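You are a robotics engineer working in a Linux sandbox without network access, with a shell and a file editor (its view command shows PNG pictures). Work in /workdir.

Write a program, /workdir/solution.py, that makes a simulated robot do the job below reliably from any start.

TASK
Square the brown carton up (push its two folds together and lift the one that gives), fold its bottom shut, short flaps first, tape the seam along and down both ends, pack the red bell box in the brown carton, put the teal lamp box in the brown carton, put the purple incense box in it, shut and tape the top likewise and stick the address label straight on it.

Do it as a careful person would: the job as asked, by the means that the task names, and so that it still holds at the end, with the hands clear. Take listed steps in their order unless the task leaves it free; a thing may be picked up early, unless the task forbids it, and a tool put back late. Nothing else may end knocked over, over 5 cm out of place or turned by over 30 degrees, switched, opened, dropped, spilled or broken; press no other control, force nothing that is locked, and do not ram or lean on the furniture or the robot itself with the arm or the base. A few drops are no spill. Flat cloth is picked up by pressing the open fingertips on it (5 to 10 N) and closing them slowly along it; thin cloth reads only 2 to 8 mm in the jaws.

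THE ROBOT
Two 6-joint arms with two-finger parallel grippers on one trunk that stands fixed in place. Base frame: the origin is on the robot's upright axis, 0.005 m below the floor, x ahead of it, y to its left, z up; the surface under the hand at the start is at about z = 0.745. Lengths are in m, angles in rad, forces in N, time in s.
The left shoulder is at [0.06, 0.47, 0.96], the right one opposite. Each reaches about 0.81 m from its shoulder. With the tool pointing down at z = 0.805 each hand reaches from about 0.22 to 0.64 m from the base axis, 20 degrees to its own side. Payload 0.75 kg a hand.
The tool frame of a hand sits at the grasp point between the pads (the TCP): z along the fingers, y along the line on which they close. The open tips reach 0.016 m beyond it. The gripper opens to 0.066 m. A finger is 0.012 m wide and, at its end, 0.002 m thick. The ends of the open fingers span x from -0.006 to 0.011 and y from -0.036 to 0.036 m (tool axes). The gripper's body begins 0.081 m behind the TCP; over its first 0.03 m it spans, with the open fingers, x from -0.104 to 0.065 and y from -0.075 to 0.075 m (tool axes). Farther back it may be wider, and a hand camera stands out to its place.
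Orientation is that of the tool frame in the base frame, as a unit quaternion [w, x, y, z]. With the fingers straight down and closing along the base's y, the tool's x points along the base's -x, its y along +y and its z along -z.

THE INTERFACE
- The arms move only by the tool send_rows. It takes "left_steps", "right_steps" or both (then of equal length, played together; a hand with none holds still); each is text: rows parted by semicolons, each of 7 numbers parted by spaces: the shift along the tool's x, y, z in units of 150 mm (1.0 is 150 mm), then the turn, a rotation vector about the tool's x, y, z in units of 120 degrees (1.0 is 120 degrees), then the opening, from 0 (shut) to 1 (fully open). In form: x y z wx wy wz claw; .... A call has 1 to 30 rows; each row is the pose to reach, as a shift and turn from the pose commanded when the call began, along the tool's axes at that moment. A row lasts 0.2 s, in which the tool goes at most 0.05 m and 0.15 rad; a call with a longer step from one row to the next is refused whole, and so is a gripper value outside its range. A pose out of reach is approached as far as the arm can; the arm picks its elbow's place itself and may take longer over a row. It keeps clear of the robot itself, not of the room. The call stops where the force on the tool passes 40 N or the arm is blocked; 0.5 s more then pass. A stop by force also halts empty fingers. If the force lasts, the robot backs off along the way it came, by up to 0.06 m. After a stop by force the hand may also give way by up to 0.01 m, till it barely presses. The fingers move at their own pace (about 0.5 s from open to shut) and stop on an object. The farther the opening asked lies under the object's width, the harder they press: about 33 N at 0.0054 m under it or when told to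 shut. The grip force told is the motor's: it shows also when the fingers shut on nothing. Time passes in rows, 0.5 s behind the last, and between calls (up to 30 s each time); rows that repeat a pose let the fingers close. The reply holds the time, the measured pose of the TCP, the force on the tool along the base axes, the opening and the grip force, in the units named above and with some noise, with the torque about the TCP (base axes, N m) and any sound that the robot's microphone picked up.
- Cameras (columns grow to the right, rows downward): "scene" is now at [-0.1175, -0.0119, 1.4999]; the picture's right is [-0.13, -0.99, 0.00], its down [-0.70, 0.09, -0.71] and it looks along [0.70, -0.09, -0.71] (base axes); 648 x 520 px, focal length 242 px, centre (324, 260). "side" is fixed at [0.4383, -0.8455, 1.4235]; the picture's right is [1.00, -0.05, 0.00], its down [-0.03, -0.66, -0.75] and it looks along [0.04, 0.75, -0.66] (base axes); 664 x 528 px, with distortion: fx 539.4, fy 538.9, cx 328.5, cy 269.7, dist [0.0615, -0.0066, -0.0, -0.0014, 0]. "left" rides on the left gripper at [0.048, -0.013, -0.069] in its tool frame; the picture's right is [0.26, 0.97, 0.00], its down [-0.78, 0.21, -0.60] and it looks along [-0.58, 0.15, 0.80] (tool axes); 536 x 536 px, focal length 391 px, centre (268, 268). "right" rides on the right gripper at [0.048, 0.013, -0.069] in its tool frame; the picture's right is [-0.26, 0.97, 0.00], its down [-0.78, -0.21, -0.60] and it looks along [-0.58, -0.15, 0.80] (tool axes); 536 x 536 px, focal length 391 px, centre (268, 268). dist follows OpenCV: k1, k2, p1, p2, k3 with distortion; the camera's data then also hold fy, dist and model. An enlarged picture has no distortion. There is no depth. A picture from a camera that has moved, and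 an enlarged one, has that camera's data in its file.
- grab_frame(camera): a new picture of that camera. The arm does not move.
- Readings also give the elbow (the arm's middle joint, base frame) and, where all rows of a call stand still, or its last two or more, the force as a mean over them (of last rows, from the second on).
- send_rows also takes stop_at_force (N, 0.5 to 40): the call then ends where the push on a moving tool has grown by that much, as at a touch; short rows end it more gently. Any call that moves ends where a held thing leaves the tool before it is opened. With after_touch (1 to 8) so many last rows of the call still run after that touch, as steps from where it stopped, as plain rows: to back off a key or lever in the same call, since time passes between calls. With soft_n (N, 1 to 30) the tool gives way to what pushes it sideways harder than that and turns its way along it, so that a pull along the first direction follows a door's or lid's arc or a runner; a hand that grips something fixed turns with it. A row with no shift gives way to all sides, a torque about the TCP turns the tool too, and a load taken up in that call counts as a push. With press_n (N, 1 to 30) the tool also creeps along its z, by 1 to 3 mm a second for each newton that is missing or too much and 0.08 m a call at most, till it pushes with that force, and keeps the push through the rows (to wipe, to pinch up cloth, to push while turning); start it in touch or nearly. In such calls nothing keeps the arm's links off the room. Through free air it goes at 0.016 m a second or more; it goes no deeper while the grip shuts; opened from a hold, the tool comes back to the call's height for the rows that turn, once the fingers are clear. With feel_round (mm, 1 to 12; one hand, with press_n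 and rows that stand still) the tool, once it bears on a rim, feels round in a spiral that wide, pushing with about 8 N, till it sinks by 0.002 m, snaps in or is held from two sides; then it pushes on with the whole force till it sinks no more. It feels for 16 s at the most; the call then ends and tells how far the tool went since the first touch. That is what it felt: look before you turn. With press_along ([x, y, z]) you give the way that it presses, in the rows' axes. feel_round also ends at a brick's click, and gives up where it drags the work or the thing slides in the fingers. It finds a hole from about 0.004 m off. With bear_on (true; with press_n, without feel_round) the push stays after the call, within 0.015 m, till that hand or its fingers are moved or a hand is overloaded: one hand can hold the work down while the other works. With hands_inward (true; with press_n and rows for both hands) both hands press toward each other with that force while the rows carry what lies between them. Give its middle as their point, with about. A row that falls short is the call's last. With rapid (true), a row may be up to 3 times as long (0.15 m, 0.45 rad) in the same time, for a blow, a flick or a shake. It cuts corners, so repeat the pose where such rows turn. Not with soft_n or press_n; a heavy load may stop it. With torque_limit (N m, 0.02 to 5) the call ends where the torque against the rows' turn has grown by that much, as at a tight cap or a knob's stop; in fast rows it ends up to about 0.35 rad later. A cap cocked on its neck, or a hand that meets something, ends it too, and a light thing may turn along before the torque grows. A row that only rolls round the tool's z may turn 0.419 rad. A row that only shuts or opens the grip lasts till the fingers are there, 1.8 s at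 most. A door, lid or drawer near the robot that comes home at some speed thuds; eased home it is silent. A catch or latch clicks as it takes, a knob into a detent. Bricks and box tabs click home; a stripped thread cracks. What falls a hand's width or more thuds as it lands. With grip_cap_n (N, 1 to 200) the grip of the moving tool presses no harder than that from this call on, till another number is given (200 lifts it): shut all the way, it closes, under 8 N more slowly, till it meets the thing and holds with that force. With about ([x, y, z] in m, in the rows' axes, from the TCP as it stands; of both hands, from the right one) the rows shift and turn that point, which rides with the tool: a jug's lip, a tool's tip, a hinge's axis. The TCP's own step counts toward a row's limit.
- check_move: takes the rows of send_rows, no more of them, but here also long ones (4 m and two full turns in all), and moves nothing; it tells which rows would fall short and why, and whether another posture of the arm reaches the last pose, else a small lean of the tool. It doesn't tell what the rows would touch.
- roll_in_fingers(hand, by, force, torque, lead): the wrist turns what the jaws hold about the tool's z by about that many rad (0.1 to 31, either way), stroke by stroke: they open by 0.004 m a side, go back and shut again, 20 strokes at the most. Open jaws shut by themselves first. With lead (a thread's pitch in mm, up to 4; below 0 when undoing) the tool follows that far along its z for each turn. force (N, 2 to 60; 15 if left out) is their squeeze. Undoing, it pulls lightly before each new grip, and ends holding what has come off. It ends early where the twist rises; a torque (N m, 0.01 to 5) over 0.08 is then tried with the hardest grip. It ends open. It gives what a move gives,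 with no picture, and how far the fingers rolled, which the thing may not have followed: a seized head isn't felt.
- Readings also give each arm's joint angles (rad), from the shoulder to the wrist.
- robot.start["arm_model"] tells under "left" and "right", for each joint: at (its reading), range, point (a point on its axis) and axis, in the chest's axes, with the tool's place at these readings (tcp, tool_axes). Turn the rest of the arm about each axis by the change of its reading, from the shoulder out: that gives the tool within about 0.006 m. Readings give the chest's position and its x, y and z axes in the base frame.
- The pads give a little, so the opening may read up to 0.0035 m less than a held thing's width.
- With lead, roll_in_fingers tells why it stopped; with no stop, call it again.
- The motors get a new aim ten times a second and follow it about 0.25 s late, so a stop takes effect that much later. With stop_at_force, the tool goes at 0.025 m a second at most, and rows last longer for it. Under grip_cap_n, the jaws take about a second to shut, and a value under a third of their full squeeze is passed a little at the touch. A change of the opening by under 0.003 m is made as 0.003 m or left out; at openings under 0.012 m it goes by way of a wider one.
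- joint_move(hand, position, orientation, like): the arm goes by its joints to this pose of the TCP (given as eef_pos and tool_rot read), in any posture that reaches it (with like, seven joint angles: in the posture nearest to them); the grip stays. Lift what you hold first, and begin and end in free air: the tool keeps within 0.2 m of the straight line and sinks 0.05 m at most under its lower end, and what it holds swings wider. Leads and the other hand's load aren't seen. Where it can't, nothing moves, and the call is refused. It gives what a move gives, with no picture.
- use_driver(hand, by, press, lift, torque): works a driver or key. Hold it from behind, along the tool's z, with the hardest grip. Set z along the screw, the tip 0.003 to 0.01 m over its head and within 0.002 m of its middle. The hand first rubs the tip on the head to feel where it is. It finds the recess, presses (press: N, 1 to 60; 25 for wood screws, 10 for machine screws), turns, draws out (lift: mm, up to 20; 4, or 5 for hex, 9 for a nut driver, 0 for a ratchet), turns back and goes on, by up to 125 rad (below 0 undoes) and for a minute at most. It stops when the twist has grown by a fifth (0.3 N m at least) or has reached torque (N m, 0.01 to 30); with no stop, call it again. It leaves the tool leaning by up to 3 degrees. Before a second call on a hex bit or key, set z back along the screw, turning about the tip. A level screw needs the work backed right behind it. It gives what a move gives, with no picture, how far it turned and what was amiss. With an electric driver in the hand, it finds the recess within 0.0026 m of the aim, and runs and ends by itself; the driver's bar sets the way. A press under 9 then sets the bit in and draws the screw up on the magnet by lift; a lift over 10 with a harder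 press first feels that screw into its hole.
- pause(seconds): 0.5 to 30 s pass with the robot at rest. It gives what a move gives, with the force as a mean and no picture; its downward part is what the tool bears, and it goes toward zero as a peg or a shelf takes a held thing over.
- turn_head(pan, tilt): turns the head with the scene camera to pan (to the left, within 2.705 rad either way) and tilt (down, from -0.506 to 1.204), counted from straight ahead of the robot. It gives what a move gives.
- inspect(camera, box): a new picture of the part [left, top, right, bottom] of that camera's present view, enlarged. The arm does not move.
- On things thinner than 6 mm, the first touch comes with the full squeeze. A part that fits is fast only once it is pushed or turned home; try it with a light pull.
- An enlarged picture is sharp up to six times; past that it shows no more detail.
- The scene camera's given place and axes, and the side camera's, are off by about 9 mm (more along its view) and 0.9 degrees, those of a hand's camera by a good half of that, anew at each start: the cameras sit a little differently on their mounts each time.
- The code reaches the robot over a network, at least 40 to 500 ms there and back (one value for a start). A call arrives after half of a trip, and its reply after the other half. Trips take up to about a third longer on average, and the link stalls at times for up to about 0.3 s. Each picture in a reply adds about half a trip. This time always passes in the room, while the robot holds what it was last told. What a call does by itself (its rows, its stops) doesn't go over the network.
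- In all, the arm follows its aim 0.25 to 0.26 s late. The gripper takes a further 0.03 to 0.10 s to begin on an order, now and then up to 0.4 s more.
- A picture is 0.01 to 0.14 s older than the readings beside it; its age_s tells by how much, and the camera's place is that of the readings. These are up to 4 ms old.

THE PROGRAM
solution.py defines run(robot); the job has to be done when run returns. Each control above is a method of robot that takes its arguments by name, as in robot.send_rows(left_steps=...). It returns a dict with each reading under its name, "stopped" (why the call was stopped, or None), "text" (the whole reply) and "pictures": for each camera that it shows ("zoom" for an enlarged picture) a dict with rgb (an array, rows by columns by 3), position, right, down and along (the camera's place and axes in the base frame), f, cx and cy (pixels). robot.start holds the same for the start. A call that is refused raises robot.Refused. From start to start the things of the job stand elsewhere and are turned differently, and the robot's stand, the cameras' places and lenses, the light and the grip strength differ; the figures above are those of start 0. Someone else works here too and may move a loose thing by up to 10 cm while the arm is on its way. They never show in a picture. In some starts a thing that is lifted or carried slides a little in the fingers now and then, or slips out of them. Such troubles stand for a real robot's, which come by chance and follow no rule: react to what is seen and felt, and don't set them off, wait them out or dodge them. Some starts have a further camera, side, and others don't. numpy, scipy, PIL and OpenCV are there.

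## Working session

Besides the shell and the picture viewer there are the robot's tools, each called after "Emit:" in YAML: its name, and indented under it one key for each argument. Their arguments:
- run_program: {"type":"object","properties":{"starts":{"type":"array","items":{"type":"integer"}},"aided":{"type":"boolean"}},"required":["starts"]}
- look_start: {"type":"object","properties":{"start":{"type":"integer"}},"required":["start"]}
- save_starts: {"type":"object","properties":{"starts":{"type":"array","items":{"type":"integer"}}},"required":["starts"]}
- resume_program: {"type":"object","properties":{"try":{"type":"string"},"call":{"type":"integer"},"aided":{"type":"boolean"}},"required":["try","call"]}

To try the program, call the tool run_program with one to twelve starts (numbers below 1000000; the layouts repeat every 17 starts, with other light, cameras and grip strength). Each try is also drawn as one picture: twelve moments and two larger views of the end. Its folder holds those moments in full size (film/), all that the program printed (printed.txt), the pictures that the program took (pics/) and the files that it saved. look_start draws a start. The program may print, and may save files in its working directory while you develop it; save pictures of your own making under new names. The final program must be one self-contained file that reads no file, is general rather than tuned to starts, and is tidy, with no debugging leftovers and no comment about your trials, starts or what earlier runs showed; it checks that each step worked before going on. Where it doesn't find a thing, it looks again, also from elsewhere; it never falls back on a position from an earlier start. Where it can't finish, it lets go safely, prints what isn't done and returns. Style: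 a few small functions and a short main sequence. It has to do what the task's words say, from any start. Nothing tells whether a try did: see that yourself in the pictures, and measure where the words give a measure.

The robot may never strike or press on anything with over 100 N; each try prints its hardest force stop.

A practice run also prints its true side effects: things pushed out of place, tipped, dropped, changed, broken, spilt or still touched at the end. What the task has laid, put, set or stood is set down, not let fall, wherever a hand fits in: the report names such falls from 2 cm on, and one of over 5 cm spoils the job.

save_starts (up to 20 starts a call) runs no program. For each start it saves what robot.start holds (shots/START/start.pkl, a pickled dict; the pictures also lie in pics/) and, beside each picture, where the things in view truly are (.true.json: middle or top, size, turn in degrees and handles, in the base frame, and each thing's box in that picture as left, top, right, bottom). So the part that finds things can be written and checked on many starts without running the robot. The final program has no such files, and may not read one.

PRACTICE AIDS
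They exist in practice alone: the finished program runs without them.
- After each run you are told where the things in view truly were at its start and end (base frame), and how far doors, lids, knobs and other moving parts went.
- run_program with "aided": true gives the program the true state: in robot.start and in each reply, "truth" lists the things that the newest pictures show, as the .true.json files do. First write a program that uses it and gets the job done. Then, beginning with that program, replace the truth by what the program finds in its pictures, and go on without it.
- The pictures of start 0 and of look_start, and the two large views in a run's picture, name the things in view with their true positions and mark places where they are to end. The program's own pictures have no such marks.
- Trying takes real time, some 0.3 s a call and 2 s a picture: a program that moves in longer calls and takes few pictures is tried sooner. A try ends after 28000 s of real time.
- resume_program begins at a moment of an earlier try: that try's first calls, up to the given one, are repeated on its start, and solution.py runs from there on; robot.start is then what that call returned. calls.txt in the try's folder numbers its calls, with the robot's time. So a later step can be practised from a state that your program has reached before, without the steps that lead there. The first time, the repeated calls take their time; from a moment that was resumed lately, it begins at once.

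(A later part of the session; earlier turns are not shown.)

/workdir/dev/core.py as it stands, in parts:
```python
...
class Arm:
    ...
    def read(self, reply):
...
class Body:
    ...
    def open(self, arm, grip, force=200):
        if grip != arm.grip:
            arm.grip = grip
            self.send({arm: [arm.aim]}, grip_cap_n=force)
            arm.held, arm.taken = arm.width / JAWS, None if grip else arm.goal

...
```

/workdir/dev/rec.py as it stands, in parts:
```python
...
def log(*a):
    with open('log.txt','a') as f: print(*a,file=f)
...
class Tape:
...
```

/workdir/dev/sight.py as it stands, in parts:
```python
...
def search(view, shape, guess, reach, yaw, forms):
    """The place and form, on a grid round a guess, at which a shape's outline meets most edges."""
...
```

```bash
cd /workdir; for s in 6 74 65; do echo "#### $s"; awk '/== 5 lay/,0' runs/108_start$s/log.txt | cut -c1-210 | tail -22; done
```

```text
#### 6
[246] rips 5 fk -111,1,13 -10 true -116,3,15 -11 dh 1,1,-1 F-3,-10,4
   chose tape_left_end [0, -0.085, 35, 30] room 12 cpu 0
[254] rips 0 fk -134,0,-4 66 true -135,6,-8 65 dh 1,1,1 F-3,-15,-2
[255] rips 0 fk -132,-2,-8 67 true -134,4,-13 65 dh 2,1,1 F1,23,-10
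[256] rips 0 fk -131,-1,-7 67 true -135,6,-14 65 dh 1,1,2 F2,23,-10
[257] rips 0 fk -126,-2,-4 68 true -135,7,-20 63 dh 3,1,3 F1,22,-10
[258] rips 0 fk -123,-3,-1 70 true -135,8,-22 63 dh 4,0,4 F1,21,-11
[259] rips 0 fk -122,-3,2 71 true -134,8,-21 63 dh 4,0,4 F1,20,-11
[260] rips 1 fk -119,-3,6 72 true -133,9,-20 63 dh 5,0,5 F2,20,-11
[261] rips 1 fk -115,-3,-11 74 true -135,13,-49 62 dh 6,1,6 F-1,6,1
[262] rips 0 fk -124,0,-3 74 true -142,17,-40 62 dh 6,0,6 F-2,-17,-1
[267] tear_off:501:  heard: snap
== 6 return_gun call 272 t=878
   chose lower_gun 6 room 18 cpu 0
[279] tape gun [0.88] moved[10 -8] 6 err[0 0] 0 
[280] standing carton [0.77] moved[3 0] 0 87.7 err[0 0 0] 0 90 bbf=90 fbf=90 rbf=91
== 7 turn_upright call 281 t=900
[282] order board [0.84] moved[0 0] -0  
[283] red bell box [0.96] moved[-50 -37] 0 0.075 err[-1  0] 1 
[284] teal lamp box [0.97] moved[ 50 -36] 0 0.06 err[0 0] 1 
[285] purple incense box [0.98] moved[ 0 49] -0 0.036 err[-1 -1] 0 
FAILED Failed('there is no place where the arms can work') choose:316 < turn_upright:275 [0.322, -0.178, 0.874] y-73.0 t90 bbf=90 fbf=90
#### 74
[236] rips 1 fk 138,-1,37 -60 true 142,-2,31 -57 dh 0,-1,2 F-1,1,-16
[239] rips 5 fk -2,-2,13 -9 true -2,-5,14 -9 dh 1,0,1 F-4,-8,4
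[244] rips 6 fk -109,1,13 -10 true -107,-1,13 -9 dh 0,0,0 F-3,-10,4
   chose tape_left_end [0, -0.07, 35, 30] room 12 cpu 0
[252] rips 0 fk -136,-1,-6 66 true -136,1,-5 66 dh 0,1,1 F-3,-18,-2
[253] rips 0 fk -134,-2,-10 66 true -136,-4,-13 65 dh 0,2,1 F2,21,-10
[254] rips 0 fk -132,-2,-8 67 true -136,-4,-13 64 dh 1,2,2 F0,21,-10
[255] rips 0 fk -128,-2,-6 67 true -136,-5,-18 63 dh 2,2,3 F0,23,-11
[256] rips 1 fk -125,-2,-2 69 true -135,-4,-20 63 dh 3,2,3 F2,22,-10
[257] rips 1 fk -120,-1,-18 71 true -135,0,-44 63 dh 4,2,5 F-1,7,1
[258] rips 0 fk -128,0,-13 72 true -144,2,-40 63 dh 3,1,5 F-2,-18,0
[263] tear_off:501:  heard: snap
== 6 return_gun call 268 t=890
   chose lower_gun 6 room 19 cpu 0
[275] tape gun [0.89] moved[  9 -14] 8 err[ 0 -1] 0 
[276] standing carton [0.66] moved[1 4] -1 88.4 err[2 1 1] -1 90 bbf=90 fbf=90 rbf=90
== 7 turn_upright call 277 t=912
[278] order board [0.82] moved[0 0] -0  
[279] red bell box [0.95] moved[-50 -37] 0 0.075 err[-1  0] 1 
[280] teal lamp box [0.97] moved[ 50 -36] 0 0.06 err[-1  0] 1 
[281] purple incense box [0.99] moved[ 0 48] -0 0.036 err[-2  1] 0 
FAILED Failed('there is no place where the arms can work') choose:316 < turn_upright:275 [0.321, -0.179, 0.871] y-71.0 t90 bbf=90 fbf=90
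#### 65
[491] rips 0 fk -131,-3,-5 68 true -136,3,-16 64 dh 3,1,2 F2,21,-10
[492] rips 0 fk -129,-3,-3 69 true -135,5,-17 64 dh 4,1,2 F1,18,-12
[493] rips 0 fk -126,-3,2 70 true -137,5,-19 63 dh 4,1,4 F0,21,-11
[494] rips 0 fk -123,-3,7 72 true -136,8,-19 63 dh 5,1,5 F0,19,-11
[495] rips 0 fk -120,-4,13 74 true -136,10,-21 63 dh 6,1,6 F0,21,-11
[496] rips 0 fk -117,-3,20 76 true -136,10,-22 63 dh 7,1,7 F0,21,-11
[497] rips 1 fk -114,-3,26 78 true -136,12,-22 63 dh 8,1,7 F1,23,-11
[498] rips 1 fk -112,-3,9 80 true -137,15,-49 62 dh 9,0,9 F-2,6,1
[499] rips 0 fk -115,0,19 81 true -138,18,-38 63 dh 9,-1,10 F-2,-18,-2
[504] tear_off:501:  heard: snap
== 6 return_gun call 509 t=1422
   chose lower_gun 12 room 18 cpu 0
[516] tape gun [0.81] moved[16 -8] 13 err[1 0] -0 
   chose draw 12 room 18 cpu 0
[524] tape gun [0.77] moved[ 1 -9] 14 err[ 2 -1] 1 
[525] standing carton [0.71] moved[0 0] 0 87.7 err[-1  0  1] -0 90 bbf=90 fbf=90 rbf=92
== 7 turn_upright call 526 t=1459
[527] order board [0.77] moved[0 0] 0  
[528] red bell box [0.98] moved[-49 -37] 0 0.075 err[-3 -1] 0 
[529] teal lamp box [0.93] moved[ 50 -36] 0 0.06 err[-2  0] 0 
[530] purple incense box [0.98] moved[ 0 49] -0 0.036 err[-2  0] -0 
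FAILED Failed('there is no place where the arms can work') choose:316 < turn_upright:275 [0.321, -0.184, 0.877] y-69.0 t90 bbf=90 fbf=90
```

```bash
cd /workdir && cut -c1-220 runs/108_start67/log.txt
```

```text
== 0 survey call 6 t=3
[11] teal lamp box [0.66] moved[ 29 -59] -3 0.06 err[-15  -1] 2 
[12] order board [0.85] moved[-3 16] -2  
[13] flat carton [0.89] moved[ -4 -27] 0 err[-3  2] -1 0 
   gauge [ 0.7 -1.7 -0.9] -0.61 [-2.  1. -1.] [ 1. -1.  1.]
[85] order board [0.85] moved[3 1] 0  
[86] red bell box [1.0] moved[-50 -37] 0 0.075 err[-2  1] 1 
[87] teal lamp box [0.97] moved[ 50 -36] 0 0.06 err[-2  0] 1 
[88] purple incense box [0.99] moved[ 0 48] -0 0.036 err[-2  1] 1 
[89] tape gun [0.87] moved[ 18 -48] 5  
== 1 square call 90 t=333
   chose push_open [0.1, 16, 15] room 11 cpu 9
[98] lying carton [0.69] moved[0 2] 1 1.7 err[1 0] 1 0 lw=2
[105] lying carton [0.72] moved[0 0] 0 1.8 err[0 0] 1 0 lw=2
[122] lying carton [0.88] moved[48 -1] 0 70.7 err[0 0] 1 0 lw=71
== 2 set_square call 123 t=442
   chose work_at (array([ 0.27, -0.06]), 27, 'az', -68) room 0 cpu 9
[124] lying carton [0.89] moved[0 0] 0 70.7 err[0 0] 1 0 lw=71
   chose stand_up [-0.05, 14] room 0 cpu 0
[129] stand_up:187:  right hand out of reach, approached as far as the arm can: row 11 (row 11: the arm would meet the robot's body; short by 0.005 m and 0.035 rad)
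[132] stand_up:187:  right hand out of reach, approached as far as the arm can: row 1 (row 1: the arm would meet the robot's body; short by 0.007 m and 0.07 rad)
[135] stand_up:187:  right hand out of reach, approached as far as the arm can: row 1 (row 1: the arm would meet the robot's body; short by 0.012 m and 0.105 rad)
[138] stand_up:187:  right hand out of reach, approached as far as the arm can: row 1 (row 1: the arm would meet the robot's body; short by 0.007 m and 0.07 rad)
[141] stand_up:187:  right hand out of reach, approached as far as the arm can: row 1 (row 1: the arm would meet the robot's body; short by 0.007 m and 0.07 rad)
[144] stand_up:187:  right hand out of reach, approached as far as the arm can: row 1 (row 1: the arm would meet the robot's body; short by 0.006 m and 0.07 rad)
[147] stand_up:187:  right hand out of reach, approached as far as the arm can: row 1 (row 1: the arm would meet the robot's body; short by 0.007 m and 0.07 rad)
[152] set_square:228:  heard: thud
[155] lying carton [0.49, 0.59] moved[-31  16] -15 62.4 err[ 0 -3] 0 0 lw=61
   chose stand_up [-0.05, 38] room 7 cpu 0
[182] NOT FOUND standing carton [0.36, 0.44, 0.4, 0.42]
[197] NOT FOUND lying carton [0.42, 0.42, 0.5]
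[212] NOT FOUND lying carton [0.41, 0.42, 0.49]
FAILED Failed('the lying carton is not to be seen') find:311 < find_lying:16 < stand_at:194 < stand_by:219 < insist:328 < set_square:228 [0.385, -0.307, 0.735] y-107.0 t0 lbf=2 lw=39
```

```bash
cd /workdir && grep -h -A8 "== 2 set" runs/107_start67/log.txt | cut -c1-200; grep "chose stand_up\|chose work_at" runs/103_start*/log.txt runs/10[78]*/log.txt | sed 's/runs.//; s/log.txt: *chose//; s/array//; s/cpu.*//' | awk -F/ '{a[$1]=a[$1] $2} END{for(k in a) print k,a[k]}' | sort | sed 's/  */ /g'
```

```text
== 2 set_square call 127 t=457
   chose work_at (array([ 0.27, -0.06]), 27, 'az', -68) room 2 cpu 9
[128] lying carton [0.87] moved[0 0] 0 71.5 err[0 1] 0 0 lw=72
   chose stand_up [-0.05, 14] room 2 cpu 0
[133] stand_up:188:  right hand out of reach, approached as far as the arm can: row 13 (row 13: the arm would meet the robot's body; short by 0.007 m and 0.07 rad)
[141] standing carton [0.84] moved[18 -9] -8 81.4 err[ 1  0 -1] 1 90 lw=82
   TIGHT shear:209 left far -5
   TIGHT shear:210 left far -5
[159] standing carton [0.79] moved[-1 -2] 0 88.9 err[ 1  0 -1] 1 90 lw=89
103_start51 work_at (([ 0.27, -0.07]), 14, 'az', -68) room 12 stand_up [0, 14] room 20 work_at (([ 0.3 , -0.07]), 18, 'az', -64) room 6 stand_up [0, 14] room 31 
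103_start52 work_at (([ 0.32, -0.06]), 26, 'az', -68) room 12 stand_up [0, -15] room 22 work_at (([ 0.32, -0.06]), 26, 'az', -68) room 10 stand_up [0, 14] room 40 
103_start53 work_at (([ 0.3 , -0.09]), 8, 'az', -72) room 11 stand_up [0, -30] room 29 work_at (([ 0.3 , -0.09]), 8, 'az', -72) room 10 stand_up [0, 14] room 36 
103_start54 work_at (([ 0.32, -0.06]), 26, 'az', -68) room 13 stand_up [0.05, 14] room 23 work_at (([ 0.32, -0.06]), 26, 'az', -68) room 10 stand_up [0, 14] room 22 
103_start55 work_at (([ 0.27, -0.09]), 19, 'az', -68) room 12 stand_up [0, 14] room 20 work_at (([ 0.32, -0.07]), 15, 'az', -72) room 10 stand_up [0, 14] room 56 
103_start56 work_at (([ 0.27, -0.07]), 22, 'az', -64) room 13 stand_up [0.05, 14] room 23 work_at (([ 0.3 , -0.07]), 22, 'az', -64) room 10 stand_up [0, 14] room 32 
103_start57 work_at (([ 0.3 , -0.07]), 25, 'az', -72) room 12 stand_up [0.05, 14] room 21 work_at (([ 0.27, -0.06]), 33, 'az', -64) room 10 stand_up [0, 14] room 29 
103_start58 work_at (([ 0.27, -0.09]), 9, 'az', -72) room 4 stand_up [0, -30] room 15 work_at (([ 0.3 , -0.09]), 13, 'az', -68) room 9 stand_up [0, 14] room 33 
103_start59 work_at (([ 0.27, -0.06]), 14, 'az', -72) room 13 stand_up [0, 14] room 14 work_at (([ 0.29, -0.09]), 10, 'az', -76) room 11 stand_up [0, 14] room 35 
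103_start60 work_at (([ 0.3 , -0.07]), 30, 'az', -72) room 4 stand_up [0, -15] room 4 work_at (([ 0.32, -0.07]), 34, 'az', -68) room 7 stand_up [0, 14] room 44 
103_start61 work_at (([ 0.27, -0.06]), 21, 'az', -68) room 13 stand_up [0, 14] room 12 work_at (([ 0.29, -0.04]), 17, 'az', -72) room 10 stand_up [0, 14] room 45 
103_start62 work_at (([ 0.27, -0.06]), 36, 'az', -68) room 7 stand_up [0, 14] room 22 work_at (([ 0.27, -0.06]), 44, 'az', -60) room 7 stand_up [0, 14] room 32 
107_start65 work_at (([ 0.3 , -0.07]), 30, 'az', -72) room 13 stand_up [0, 14] room 13 work_at (([ 0.3 , -0.07]), 34, 'az', -68) room 4 stand_up [0, 14] room 38 
107_start67 work_at (([ 0.27, -0.06]), 27, 'az', -68) room 2 stand_up [-0.05, 14] room 2 work_at (([ 0.27, -0.01]), 27, 'az', -68) room 5 stand_up [0, 14] room 22 
107_start72 work_at (([ 0.27, -0.07]), 19, 'az', -68) room 13 stand_up [0.05, 14] room 13 work_at (([ 0.3 , -0.07]), 19, 'az', -68) room 5 stand_up [0, 14] room 47 
108_start38 work_at (([ 0.27, -0.09]), 19, 'az', -68) room 12 stand_up [0, 14] room 19 work_at (([ 0.3 , -0.06]), 19, 'az', -68) room 5 stand_up [0, 14] room 32 
108_start6 work_at (([ 0.3 , -0.06]), 25, 'az', -72) room 13 stand_up [0.05, 14] room 21 
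108_start65 work_at (([ 0.3 , -0.06]), 30, 'az', -72) room 12 stand_up [0, 14] room 12 
108_start67 work_at (([ 0.27, -0.06]), 27, 'az', -68) room 0 stand_up [-0.05, 14] room 0 stand_up [-0.05, 38] room 7 
108_start72 work_at (([ 0.27, -0.07]), 19, 'az', -68) room 13 stand_up [0.05, 14] room 13 
108_start74 work_at (([ 0.3 , -0.06]), 25, 'az', -72) room 13 stand_up [0.05, 14] room 16 
```

```bash
cd /workdir && for s in 65 72; do echo "#### $s"; awk '/== 4 take/,0' runs/108_start$s/log.txt | cut -c1-130 | head -64; done
```

```text
#### 65
== 4 take_gun call 203 t=679
   chose <lambda> 12 room 13 cpu 0
[208] tape gun [0.83] moved[0 0] -0 err[1 0] 0 
== 5 lay_tape call 224 t=722
[228] tape gun in the hand [0.61, 0.64] moved[3 2] 1 err[0 1 0] 2 
[229] standing carton [0.75] moved[1 1] -0 88.2 err[0 0 1] 0 90 bbf=90 fbf=90 lbf=90 lw=88 rbf=92
   chose tape_right_half 0 room 34 cpu 0
[231] rips 1 fk 135,2,-38 -71 true 137,-1,-44 -69 dh 1,0,-1 F10,-7,-14
[232] rips 1 fk 132,-1,-7 -72 true 137,-1,-30 -66 dh -1,-1,1 F9,-3,-18
[233] rips 1 fk 133,0,50 -63 true 142,3,25 -56 dh -2,-1,2 F0,-1,-17
[236] rips 7 fk -3,-1,13 -10 true -6,0,13 -11 dh 1,0,-1 F-4,-9,4
[241] rips 5 fk -109,-1,12 -9 true -114,1,14 -12 dh 3,1,-1 F-3,-11,5
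   chose tape_left_end [0, -0.07, 35, 30] room 14 cpu 0
[248] rips 0 fk -136,-1,-6 66 true -137,5,-9 65 dh 2,1,1 F-2,-15,-2
[249] rips 0 fk -133,-1,-7 67 true -136,5,-14 65 dh 3,2,1 F2,23,-10
[250] rips 0 fk -129,-1,-3 68 true -138,9,-19 63 dh 4,2,3 F1,22,-10
[251] rips 0 fk -125,-2,3 70 true -137,12,-20 63 dh 5,1,4 F2,23,-10
[252] rips 0 fk -120,-2,13 74 true -136,12,-22 62 dh 7,1,6 F1,21,-11
[253] rips 0 fk -115,-3,21 76 true -137,16,-25 61 dh 8,1,8 F1,23,-10
[254] rips 1 fk -112,-2,29 79 true -137,17,-27 61 dh 10,0,9 F1,21,-10
[255] rips 0 fk -108,-2,16 82 true -136,20,-50 61 dh 10,0,10 F-4,9,1
[256] rips 0 fk -107,-4,17 84 true -135,19,-52 62 dh 10,0,11 F0,17,-10
[257] rips 0 fk -107,-4,20 85 true -135,20,-53 62 dh 10,0,12 F0,22,-11
[258] rips 0 fk -106,-5,23 86 true -136,21,-53 62 dh 9,0,13 F-1,16,-12
[259] rips 0 fk -105,-5,26 87 true -135,22,-51 63 dh 9,0,13 F-2,24,-13
[260] rips 0 fk -105,-5,30 88 true -133,22,-49 64 dh 9,0,14 F-1,24,-13
[261] rips 0 fk -104,-4,33 89 true -134,24,-49 64 dh 8,0,15 F0,27,-12
[262] rips 0 fk -104,-5,35 90 true -135,25,-49 64 dh 8,-1,16 F-1,23,-12
[263] rips 0 fk -104,-5,38 91 true -135,24,-49 64 dh 8,-1,16 F-1,28,-12
[264] rips 0 fk -103,-5,39 91 true -134,24,-47 64 dh 7,0,16 F0,28,-12
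[265] rips 0 fk -103,-5,39 91 true -134,24,-47 64 dh 7,0,16 F0,28,-12
[266] rips 0 fk -103,-5,40 91 true -133,25,-48 64 dh 8,0,16 F0,28,-12
[267] rips 0 fk -103,-5,40 91 true -133,25,-48 64 dh 8,0,16 F0,29,-12
[268] rips 0 fk -103,-5,40 91 true -133,26,-47 64 dh 8,-1,16 F-1,29,-12
[269] rips 0 fk -110,-1,52 92 true -133,30,-21 69 dh 5,-2,15 F-3,-17,-1
[273] tear_off:501:  heard: snap
[281] standing carton [0.64] moved[-1 -2] 0 40.4 44.1 err[-3  6  1] -0 90 bbf=90 fbf=90 lbf=90 rbf=92
[287] standing carton [0.69] moved[7 0] 0 88.1 err[ 0 -1  1] -0 90 bbf=90 fbf=90 lbf=90 lw=88 rbf=92
[290] tape gun in the hand [0.74] moved[4 1] -2 err[-1  1  0] -0 
[291] standing carton [0.71] moved[0 0] 0 88.0 err[ 0 -1  1] 0 90 bbf=90 fbf=90 lbf=90 lw=88 rbf=92
   chose tape_right_half 0 room 38 cpu 0
[293] rips 1 fk 135,1,-39 -70 true 137,2,-45 -69 dh 2,0,-1 F8,-5,-13
[294] rips 0 fk 131,-2,-8 -71 true 137,0,-34 -65 dh -1,-1,1 F10,-6,-18
[295] rips 1 fk 130,-2,8 -76 true 136,2,-28 -67 dh -1,-2,3 F10,-6,-18
[296] rips 1 fk 131,-1,60 -66 true 143,3,24 -56 dh -2,-1,2 F0,-1,-17
[299] rips 6 fk -2,1,13 -10 true -8,1,14 -12 dh 2,1,-2 F-5,-10,4
[304] rips 5 fk -110,-1,12 -10 true -115,1,13 -12 dh 2,1,-2 F-2,-12,4
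   chose tape_left_end [0, -0.07, 35, 38] room 13 cpu 0
[312] rips 0 fk -136,0,-6 65 true -136,6,-10 64 dh 2,2,1 F-3,-12,-2
[313] rips 0 fk -131,-2,-6 67 true -135,5,-16 64 dh 2,3,1 F1,23,-10
[314] rips 0 fk -128,-1,-3 69 true -136,9,-18 64 dh 4,2,2 F0,20,-11
[315] rips 0 fk -125,-1,2 70 true -137,11,-21 63 dh 4,2,4 F1,23,-10
[316] rips 0 fk -122,-1,5 72 true -135,13,-21 63 dh 5,1,4 F1,24,-10
[317] rips 0 fk -118,-1,11 74 true -135,17,-25 62 dh 7,1,5 F1,20,-11
[318] rips 0 fk -114,-2,21 77 true -135,18,-26 62 dh 8,0,6 F1,15,-11
[319] rips 0 fk -112,-1,28 79 true -136,19,-27 62 dh 9,1,7 F1,23,-10
[320] rips 1 fk -109,-2,34 81 true -136,18,-29 61 dh 10,1,9 F2,18,-10
[321] rips 0 fk -108,-2,18 83 true -135,21,-49 62 dh 10,0,9 F0,8,1
[322] rips 0 fk -107,-3,19 84 true -136,22,-53 62 dh 9,0,10 F0,23,-10
[323] rips 0 fk -107,-5,21 85 true -136,20,-52 63 dh 9,1,11 F-1,17,-10
[324] rips 0 fk -107,-5,23 86 true -135,23,-52 63 dh 9,0,11 F-1,17,-11
[325] rips 0 fk -106,-5,25 86 true -135,23,-52 63 dh 9,0,11 F0,24,-12
[326] rips 0 fk -106,-5,27 87 true -135,23,-52 63 dh 9,0,12 F-1,25,-12
[327] rips 0 fk -105,-5,28 87 true -135,22,-51 63 dh 8,0,12 F-1,26,-11
#### 72
== 4 take_gun call 198 t=712
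   chose <lambda> 0 room 20 cpu 0
[203] tape gun [0.9] moved[0 0] -0 err[ 0 -1] 0 
== 5 lay_tape call 219 t=760
[223] tape gun in the hand [0.56, 0.56] moved[1 5] -0 err[-3  1  7] -0 
[224] standing carton [0.79] moved[0 0] -0 89.7 err[1 0 2] 0 90 bbf=90 fbf=90 lbf=90 lw=89 rbf=90
   chose tape_right_half 0 room 35 cpu 0
[226] rips 1 fk 139,3,-38 -70 true 136,2,-45 -69 dh -4,0,-3 F12,-7,-14
[227] rips 0 fk 133,-1,-7 -71 true 136,-1,-41 -63 dh -7,0,1 F10,-3,-17
[228] rips 0 fk 131,0,17 -78 true 135,-3,-42 -62 dh -9,0,5 F10,-6,-16
[229] rips 1 fk 129,-1,37 -84 true 130,0,-30 -66 dh -8,-1,7 F12,-9,-16
[230] rips 1 fk 125,-1,91 -75 true 136,0,25 -57 dh -10,0,5 F-2,0,-15
[231] rips 1 fk 110,2,30 -8 true 111,8,20 -8 dh 0,1,-9 F1,0,-13
[233] rips 6 fk -3,0,9 -10 true -26,3,13 -17 dh 5,2,-7 F-5,-10,2
[235] tape_left_half:507:  left hand out of reach, approached as far as the arm can: row 5 (row 5: the arm can't take that pose fr
[241] roll:451:  heard: rip, snap
[241] rips 4 fk -104,-4,-1 -8 true -113,6,-5 -11 dh 3,2,-8 F-2,-12,-2
   chose tape_left_end [-12, -0.07, 35, 38] room 10 cpu 1
[248] rips 0 fk -132,0,-6 67 true -125,-7,-11 66 dh 8,4,-1 F-2,-21,-1
[249] rips 0 fk -128,-1,-7 67 true -120,-8,-12 66 dh 8,5,0 F2,22,-11
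[250] rips 0 fk -125,0,-5 68 true -117,-9,-9 67 dh 8,5,-1 F2,21,-10
[251] rips 0 fk -123,0,-5 68 true -115,-8,-11 67 dh 9,5,-1 F1,21,-11
[252] rips 0 fk -119,0,-6 68 true -113,-10,-11 68 dh 8,5,-1 F2,22,-12
[253] rips 0 fk -118,0,-5 69 true -112,-13,-13 67 dh 9,5,0 F2,22,-11
[254] rips 0 fk -116,-1,-3 69 true -113,-15,-15 66 dh 8,5,0 F0,18,-12
[255] rips 0 fk -111,-1,1 71 true -113,-11,-20 65 dh 10,4,2 F0,21,-12
[256] rips 0 fk -107,-3,6 73 true -111,-13,-21 65 dh 11,5,3 F2,21,-12
[257] rips 0 fk -101,-5,17 77 true -112,-12,-23 64 dh 12,5,5 F0,22,-11
[258] rips 1 fk -98,-6,26 80 true -113,-9,-26 64 dh 14,4,8 F1,23,-12
[259] rips 1 fk -94,-10,8 82 true -113,-6,-55 63 dh 15,3,10 F-1,10,-1
[260] rips 0 fk -115,-11,18 82 true -133,-8,-42 63 dh 14,3,10 F-1,-21,-1
[264] tear_off:501:  heard: snap
[272] standing carton [0.62] moved[24 -1] -0 92.2 88.2 err[ 0 -1  2] -0 90 bbf=90 fbf=90 lbf=90 rbf=90
[278] standing carton [0.75] moved[0 0] 0 89.6 err[ 0 -1  2] -0 90 bbf=90 fbf=90 lbf=90 lw=89 rbf=90
[281] tape gun in the hand [0.67] moved[15 -1] 0 err[-2  1 -1] -3 
   chose lower_gun 0 room 24 cpu 0
[288] tape gun [0.88] moved[ 1 -8] 1 err[-1 -1] -0 
[289] standing carton [0.75] moved[0 0] 0 89.6 err[ 0 -1  2] -0 90 bbf=90 fbf=90 lbf=90 lw=89 rbf=90
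   chose <lambda> 0 room 20 cpu 0
[292] tape gun [0.88] moved[ 1 -8] 1 err[-1 -1] -0 
   chose <lambda> 0 room 20 cpu 0
[295] tape gun [0.9] moved[0 0] 0 err[ 0 -1] -0 
[313] tape gun in the hand [0.65] moved[8 3] 2 err[-1  0  1] 2 
[314] standing carton [0.74] moved[0 0] 0 89.4 err[ 0 -1  2] -0 90 bbf=90 fbf=90 lbf=90 lw=89 rbf=90
   chose tape_right_half 0 room 36 cpu 0
[316] rips 1 fk 134,0,-38 -71 true 136,-1,-45 -69 dh 0,0,-1 F10,-4,-15
[317] rips 1 fk 131,-2,-6 -71 true 137,0,-30 -65 dh -1,-1,2 F9,-4,-16
[318] rips 1 fk 133,0,51 -63 true 144,2,23 -56 dh -2,0,1 F-2,0,-16
[321] rips 7 fk -3,-1,12 -10 true -8,2,12 -12 dh 2,2,-2 F-4,-10,5
[327] rips 5 fk -109,-2,10 -9 true -118,2,12 -12 dh 3,3,-2 F-1,-10,4
   chose tape_left_end [0, -0.07, 35, 38] room 14 cpu 0
[334] rips 0 fk -134,-1,-7 66 true -137,9,-15 63 dh 4,4,2 F-4,-18,-2
[335] rips 0 fk -130,-2,-1 68 true -137,13,-17 63 dh 5,3,3 F2,20,-10
[336] rips 0 fk -126,-3,5 70 true -136,14,-20 62 dh 7,3,4 F1,21,-10
[337] rips 0 fk -120,-3,14 73 true -136,20,-23 61 dh 9,3,5 F1,20,-9
[338] rips 0 fk -115,-2,24 76 true -137,23,-27 60 dh 11,2,7 F0,16,-11
[339] rips 0 fk -112,-2,31 79 true -137,23,-28 60 dh 11,3,8 F2,22,-10
[340] rips 0 fk -109,-3,40 81 true -136,23,-28 60 dh 12,3,9 F-1,15,-10
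[341] rips 0 fk -108,-3,45 83 true -138,24,-29 60 dh 12,3,10 F1,23,-10
[342] rips 0 fk -107,-4,49 84 true -138,25,-29 61 dh 12,2,11 F0,25,-11
[343] rips 0 fk -107,-4,52 86 true -137,25,-28 61 dh 12,2,11 F0,25,-11
[344] rips 0 fk -106,-6,56 87 true -139,27,-30 61 dh 11,2,13 F-1,22,-11
[345] rips 0 fk -106,-5,60 89 true -137,26,-28 62 dh 11,2,13 F-2,26,-12
[346] rips 0 fk -105,-6,64 90 true -137,26,-29 62 dh 11,2,14 F-1,24,-12
```

```bash
cd /workdir; sed -n '/^def tape_left_end/,/^def tear_off/p' final_v1.py; sed -n '/^def rolling/,/^def tape_left_end/p' final_v1.py
```

```text
def tape_left_end(body, stance):
    """The left hand presses on the far flap while the roller bites into the left end till the tape takes, and goes down."""
    (tilt, u, yaw, pitch), top = stance, body.top
    press = tips(top.at(u, 0.066, 0.004), aimed(rot(Z, -yaw) @ top.u, pitch) @ rot(Z, -30), 0, SLOW, -17 * Z)
    above = press.moved(0.03 * Z + 0.01 * (top.v - top.u))
    roll(body, (-END, 0.024, 0, SLOW))
    roll(body, (-WALL, 0.026, 35, STEADY), (-WALL - 0.008, 0.008, 56, STEADY), tilt=tilt)
    body.enter(body.left, [above, press])
    body.go(body.left, press)
    bite = 0.003
    for depth in (0.007, 0.036):
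        whole, bite = "snap" not in body.heard, bite + 0.002
        while bite < 0.05 and not roll(body, on_left_end(body.right, bite, depth), tilt=tilt):
            bite += 0.003
    roll(body, on_left_end(body.right, -0.004, depth), tilt=tilt)
    body.go(body.left, above)
    body.park(body.left)
    return whole and bite < 0.05


def tear_off(body):
def rolling(body, tilt, u, height, swing, pace, push=(0, 0)):
    """The roller in the seam's plane, with the gun's nose swung toward the carton's right end."""
    top, gun = body.top, body.right.gun
    R = rot(top.u, -tilt) @ rot(top.v, -swing) @ frame(-top.v, top.u) @ gun.R.T
    return Way(top.at(u, 0, height + CARD / 2) - R @ gun.at(*ROLLER), R, 0, pace, push[0] * top.u + push[1] * Z)


def roll(body, *rows, tilt=0):
    """Lead the roller, and count how often tape is heard to come off the roll."""
    before = body.heard.count("rip")
    body.go(body.right, *[rolling(body, tilt, *row) for row in rows])
    return body.heard.count("rip") - before if body.robot else np.inf


def tape_right_half(body, tilt):
    """Press the roller on the right end till the tape takes, which may shift the carton, and roll up and on to the middle."""
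    swing = -66 if body.lower == SHUT else -72
    roll(body, (0.22, 0.04, -20, FAST), (WALL + 0.02, -0.04, swing, STEADY), (WALL + 0.002, -0.04, swing, SLOW), tilt=tilt)
    for force in (7, 10, 14):
        roll(body, (WALL, -0.04, swing, SLOW, (-force, 0)), tilt=tilt)
        if body.heard:
            break
    roll(body, (WALL, -0.002, -73, 0.0025, (-force - 1, 0)), tilt=tilt)
    body.top = body.top.shifted(min(0, (body.right.pose @ body.right.gun).shifted(*ROLLER).within(body.top).p[0] - WALL), 0)
    roll(body, (WALL, 0.012, -73, 0.0025, (-4, 0)), (WALL + 0.005, 0.036, -60, SLOW), tilt=tilt)
    rips = len(body.heard) + roll(body, (0.11, 0.026, -8, STEADY))
    return rips >= 2 and roll(body, *[(u, ROLLER_RADIUS, -8, 0.0025, (0, -9)) for u in (0.11, 0)]) >= 4


def on_left_end(arm, bite, depth):
    """The roller's row on the left end. It makes up for the gun's twist, which shows in how far it pries the jaws apart."""
    twist = np.clip((arm.width - arm.held * JAWS) / 0.0145, 0, 0.25)
    return bite - WALL, 0.17 * twist - depth - 0.15 * bite, 67 + np.degrees(twist) + 150 * bite, 0.002


def tape_left_end(body, stance):
```

```bash
cd /workdir && cat > /tmp/w/le.py <<'EOF'
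import sys,re; sys.path.insert(0,'/workdir/dev')
from rec import *
for run in sys.argv[1:]:
    T=Tape(run[5:]); L=open(run+'/log.txt').read().split('\n'); on=False
    for l in L:
        if 'chose tape_left_end' in l: on=True; seq=[]; continue
        if on:
            m=re.match(r'\[(\d+)\] rips (\d) fk (\S+) (\S+) true (\S+) (\S+) dh (\S+) F(\S+)',l)
            if m:
                r=T.all[int(m[1])][2]; u,v,z=map(int,m[5].split(',')); seq.append((int(m[2]),-z,int(m[6]),r['right_width']*1000,r['right_grip_force'],v))
            elif 'roll:' in l and 'snap' in l: seq.append(None)
            elif 'tear_off' in l or l.startswith('=='):
                on=False; s=[x for x in seq if x]; w0=s[0][3]
                print(run[5:],f'g{s[0][4]:.0f}',' '.join('SNAP' if not x else f"{x[1]}/{x[2]}/{x[3]-w0:.1f}"+'*'*x[0] for x in seq[:-1][:11]),'v',s[-1][5])
EOF
python3 /tmp/w/le.py runs/103_start* runs/107* runs/108*
```

```text
103_start51 g32 12/64/0.0 15/64/0.2* 48/63/0.3** v 3
103_start51 g32 8/65/0.0 12/65/0.0* 39/66/0.0* v 12
103_start52 g30 8/65/0.0 11/65/0.0 12/64/0.0 15/64/0.2* 47/64/0.6** v -9
103_start52 g30 9/64/0.0 13/65/0.0 12/64/0.0 12/64/0.2* 40/64/0.4** v -7
103_start53 g29 11/64/0.0 17/64/0.2* 44/65/0.2** v -21
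103_start53 g28 12/64/0.0 13/65/0.2 14/65/0.2* 42/65/0.2** v -4
103_start54 g32 18/62/0.0* 48/62/0.5** v -11
103_start54 g32 13/64/0.0 19/64/0.0 19/64/0.2 19/64/0.5* 45/64/0.5* v -2
103_start55 g29 12/65/0.0 14/65/0.3 14/65/0.3* 46/64/0.5** v -21
103_start55 g29 12/64/0.0 15/64/0.3 17/64/0.5 17/64/0.8* 49/64/1.1** v 0
103_start56 g24 11/66/0.0 10/66/0.0 10/66/0.0 16/65/0.2 21/64/0.6 23/64/1.3 23/66/1.8* 50/66/2.5* v -17
103_start56 g25 7/67/0.0 8/68/0.0 11/66/0.0 15/66/0.2 18/65/0.4 22/64/0.9 26/64/1.8 25/65/2.3* 49/67/2.5* v 17
103_start57 g32 6/65/0.0 9/66/0.0 13/65/0.0* 41/65/0.4** v -2
103_start57 g32 10/64/0.0 14/64/0.4 13/65/0.4 13/65/0.4* 42/64/0.8** v -12
103_start58 g32 8/66/0.0 15/66/0.0 13/66/0.0 17/65/0.0 20/64/0.0* 46/65/0.3* v -23
103_start58 g32 10/65/0.0 10/65/0.0 15/64/0.0 17/64/0.3* 39/66/0.3* v -10
103_start59 g32 9/66/0.0 14/66/0.0 14/65/0.0 16/65/0.0* 45/64/0.0** v -19
103_start59 g32 10/64/0.0 12/65/0.0 16/64/0.0 14/64/0.0* 45/63/0.3** v -4
103_start60 g32 16/64/0.0 16/65/0.0 19/66/0.0 19/65/0.0 22/65/0.1 25/64/0.5 26/64/0.6 30/64/1.0* 55/64/1.3* v -24
103_start60 g32 9/65/0.0 12/65/0.2 16/64/0.3 17/64/0.3* 45/64/0.3** v -2
103_start61 g21 11/65/0.0 14/66/0.0 17/64/0.3 18/64/0.6 19/64/1.0 21/64/1.3 22/64/1.6 27/64/2.3 28/64/3.0 28/65/3.9* 55/66/4.6* v -4
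103_start61 g21 27/60/0.0 12/66/0.0 15/66/0.0 16/66/0.0 17/66/0.0 26/64/0.7 27/64/1.4 27/64/2.0* SNAP 53/66/2.7** v 18
103_start62 g32 13/64/0.0 18/63/0.3* 42/64/0.3** v -3
103_start62 g33 18/63/0.0 22/63/0.3* 50/64/0.3* v 28
107_start65 g22 8/65/0.0 10/66/0.0 18/65/0.5 18/66/0.7 24/64/1.5 22/64/2.0 21/66/2.5 24/65/3.5* 53/66/4.2* v 20
107_start65 g22 11/65/0.0 18/64/0.8 19/65/1.0 20/66/1.3 21/66/1.5 23/65/2.1 26/65/3.1 28/64/4.0 28/65/5.0* SNAP 58/65/5.3** v 14
107_start67 g32 6/65/0.0 8/66/0.0 11/65/0.1 13/65/0.2* 46/64/0.6** v -5
107_start72 g20 10/65/0.0 10/66/0.0 10/67/0.0 13/66/0.0 16/66/0.3 16/67/0.5 18/66/0.9 19/66/1.3 21/66/1.9 21/67/2.6 27/67/3.4 v -1
107_start72 g20 11/64/0.0 16/64/0.5 17/64/0.9 16/65/1.1 22/64/1.7 25/64/2.3 28/64/3.2 29/64/4.2 29/65/4.7 36/64/5.7 38/63/5.7 v 24
107_start72 g20 12/64/0.0 14/64/0.2 21/64/0.8 22/64/1.2 23/64/1.4 24/64/1.8 27/64/2.7 31/64/3.9 30/65/4.6* SNAP 59/64/5.0** v 16
108_start38 g21 12/65/0.0 11/66/0.3 10/66/0.3 12/66/0.3 17/64/0.6 22/63/1.7 24/63/2.7 27/62/4.0* 54/62/5.4* v -2
108_start38 g21 14/63/0.0 19/62/0.3 22/61/1.4 24/61/2.4 25/61/3.4 26/60/4.4* SNAP 53/61/5.4** v 14
108_start6 g24 8/65/0.0 13/65/0.2 14/65/0.4 20/63/0.9 22/63/1.2 21/63/1.6 20/63/2.1* 49/62/2.8* v 17
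108_start65 g22 9/65/0.0 14/65/0.5 19/63/1.0 20/63/2.0 22/62/3.0 25/61/4.0 27/61/5.2* 50/61/6.3 52/62/7.0 53/62/7.5 53/62/8.0 v 30
108_start65 g22 10/64/0.0 16/64/0.5 18/64/1.0 21/63/1.5 21/63/2.0 25/62/3.0 26/62/4.0 27/62/4.7 29/61/5.5* 49/62/6.3 53/62/6.8 v 32
108_start65 g20 12/63/0.0 18/63/0.5 25/62/1.3 28/61/2.3 29/61/3.3 33/60/4.5 33/61/5.6 35/60/6.6 35/61/7.3 34/61/7.5 35/61/7.8 v 36
108_start65 g22 6/65/0.0 16/64/0.5 17/64/1.0 19/63/1.5 19/63/2.0 21/63/2.8 22/63/3.5 22/63/4.2* 49/62/5.2* v 18
108_start72 g20 11/66/0.0 12/66/0.0 9/67/0.0 11/67/0.0 11/68/0.0 13/67/0.3 15/66/0.7 20/65/1.3 21/65/2.3 23/64/3.4 26/64/4.4* v -8
108_start72 g20 15/63/0.0 17/63/0.6 20/62/1.4 23/61/2.5 27/60/3.7 28/60/4.8 28/60/5.8 29/60/6.7 29/61/7.3 28/61/7.9 30/61/8.8 v 37
108_start72 g20 8/66/0.0 10/66/0.0 11/66/0.0 11/66/0.0 12/66/0.0 10/68/0.0 12/68/0.0 16/67/0.3 24/64/1.3 26/64/2.3 26/64/3.2 v 23
108_start72 g20 10/65/0.0 11/66/0.0 11/66/0.0 10/67/0.0 9/68/0.0 10/68/0.0 10/68/0.0 15/67/0.5 20/66/1.3 20/66/1.7 23/64/2.3 v 22
108_start72 g20 10/66/0.0 12/66/0.0 9/67/0.0 11/67/0.0 10/67/0.0 10/68/0.0 12/68/0.5 17/66/1.1 16/67/1.3 19/66/1.7 22/65/2.3 v -2
108_start74 g25 5/66/0.0 13/65/0.2 13/64/0.4 18/63/1.0 20/63/1.6* 44/63/2.2* v 2
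```

```bash
cd /workdir && cat > /tmp/w/le2.py <<'EOF'
import sys,re; sys.path.insert(0,'/workdir/dev')
from rec import *
for run in sys.argv[1:]:
    T=Tape(run[5:]); L=open(run+'/log.txt').read().split('\n'); on=False
    for l in L:
        m=re.match(r'\[(\d+)\] rips (\d) fk (\S+) (\S+) true (\S+) (\S+) dh (\S+) F(\S+)',l)
        k=re.search(r'standing carton.*\] -?\d+ (\d+\.\d) err',l)
        if k: ang=k[1]
        if 'chose tape_left_end' in l: on=True; seq=[]; tilt=l.split('[')[1].split(',')[0]; continue
        if m and not on: before=m[5].split(',')[1]
        if on:
            if m:
                r=T.all[int(m[1])][2]; u,v,z=map(int,m[5].split(',')); seq.append((int(m[2]),-z,int(m[6]),r['right_width']*1000,r['right_grip_force'],v))
            elif 'tear_off' in l or l.startswith('=='):
                on=False; s=seq; w0=s[0][3]
                print(run[5:],f'g{s[0][4]:.0f} a{ang} t{tilt} top {before} |',' '.join(f"{x[5]}"+'*'*x[0] for x in seq[:-1][:16]),f'| pry {s[-2][3]-w0:.1f}')
EOF
python3 /tmp/w/le2.py runs/103_start* runs/107* runs/108*
```

```text
103_start51 g32 a88.7 t0 top 0 | 7 4* 0** | pry 0.3
103_start51 g32 a91.6 t12 top -5 | 10 9* 9* | pry 0.0
103_start52 g30 a88.4 t0 top -2 | -3 -3 -5 -8* -11** | pry 0.6
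103_start52 g30 a91.8 t0 top -5 | -6 -7 -8 -8* -9** | pry 0.4
103_start53 g29 a88.9 t-12 top -1 | -16 -20* -18** | pry 0.2
103_start53 g28 a91.8 t-6 top 1 | -2 -4 -4* -5** | pry 0.2
103_start54 g32 a88.9 t0 top -3 | -9* -13** | pry 0.5
103_start54 g32 a91.2 t0 top -4 | -4 -2 -3 -3* -4* | pry 0.5
103_start55 g29 a88.1 t-12 top -1 | -14 -20 -19* -18** | pry 0.5
103_start55 g29 a91.9 t0 top -1 | 2 1 -1 -1* 0** | pry 1.1
103_start56 g24 a89.0 t-12 top -3 | -22 -21 -23 -21 -22 -21 -19* -18* | pry 2.5
103_start56 g25 a91.2 t12 top -1 | 17 15 15 13 11 12 13 14* 10* | pry 2.5
103_start57 g32 a88.6 t0 top -2 | -2 -2 -4* -6** | pry 0.4
103_start57 g32 a91.6 t-6 top -6 | -12 -13 -14 -14* -15** | pry 0.8
103_start58 g32 a88.6 t-12 top -3 | -16 -17 -20 -23 -24* -24* | pry 0.3
103_start58 g32 a91.9 t-6 top -3 | -9 -11 -9 -10* -10* | pry 0.3
103_start59 g32 a88.7 t-12 top -1 | -13 -17 -16 -19* -21** | pry 0.0
103_start59 g32 a91.6 t0 top -6 | -4 -6 -5 -5* -6** | pry 0.3
103_start60 g32 a88.2 t-12 top -6 | -29 -28 -27 -28 -27 -27 -27 -27* -25* | pry 1.3
103_start60 g32 a91.6 t0 top -5 | -1 -3 -4 -6* -5** | pry 0.3
103_start61 g21 a88.6 t-6 top 0 | -7 -6 -7 -7 -7 -7 -6 -5 -5 -5* -4* | pry 4.6
103_start61 g21 a91.3 t0 top 4 | 16 16 15 15 14 16 16 17* 16** | pry 2.7
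103_start62 g32 a88.3 t0 top 2 | 0 -3* -5** | pry 0.3
103_start62 g33 a90.7 t12 top -4 | 28 25* 24* | pry 0.3
107_start65 g22 a88.1 t0 top -1 | 8 6 7 6 10 13 15 15* 16* | pry 4.2
107_start65 g22 a92.0 t0 top 3 | 8 9 9 10 10 10 12 13 15* 14** | pry 5.3
107_start67 g32 a88.2 t0 top -3 | -1 0 -1 -6* -4** | pry 0.6
107_start72 g20 a88.7 t-12 top 3 | -8 -8 -6 -9 -9 -12 -9 -9 -8 -7 -6 -5* -4* | pry 4.7
107_start72 g20 a91.1 t0 top 3 | 12 12 12 13 15 21 21 22 21 22 23 21 20 24 25 | pry 7.2
107_start72 g20 a91.2 t0 top 0 | 10 9 9 12 14 12 12 15 16* 14** | pry 5.0
108_start38 g21 a88.5 t-12 top 0 | -6 -8 -7 -8 -9 -8 -8 -7* -1* | pry 5.4
108_start38 g21 a91.8 t0 top 2 | 10 11 11 13 13 13* 14** | pry 5.4
108_start6 g24 a88.3 t0 top 3 | 6 4 6 7 8 8 9* 13* | pry 2.8
108_start65 g22 a88.2 t0 top 1 | 5 5 9 12 12 16 17* 20 19 20 21 22 22 24 25 24 | pry 10.5
108_start65 g22 a88.0 t0 top 1 | 6 5 9 11 13 17 18 19 18* 21 22 20 23 23 23 22 | pry 10.8
108_start65 g20 a88.2 t0 top -1 | 9 11 14 19 21 22 20 23 24 25 26 25 28 25 31 29 | pry 12.3
108_start65 g22 a88.0 t0 top 2 | 5 3 5 5 8 10 10 12* 15* | pry 5.2
108_start72 g20 a89.7 t-12 top 6 | -7 -8 -9 -8 -10 -13 -15 -11 -13 -12 -9* -6* | pry 5.7
108_start72 g20 a89.4 t0 top 2 | 9 13 14 20 23 23 23 24 25 25 27 26 26 26 30 30 | pry 11.9
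108_start72 g20 a89.7 t0 top 9 | 17 16 15 15 14 14 12 14 18 19 23 23 23 24 25 24 | pry 11.8
108_start72 g20 a89.5 t0 top 5 | 13 12 13 13 13 12 12 10 12 14 15 15 17 19 21* | pry 5.9
108_start72 g20 a89.6 t-12 top 6 | -2 -3 -3 -4 -2 -3 -6 -7 -7 -7 -6 -6 -5 -5 0** | pry 5.5
108_start74 g25 a87.7 t0 top -1 | 1 -4 -4 -5 -4* 0* | pry 2.2
```

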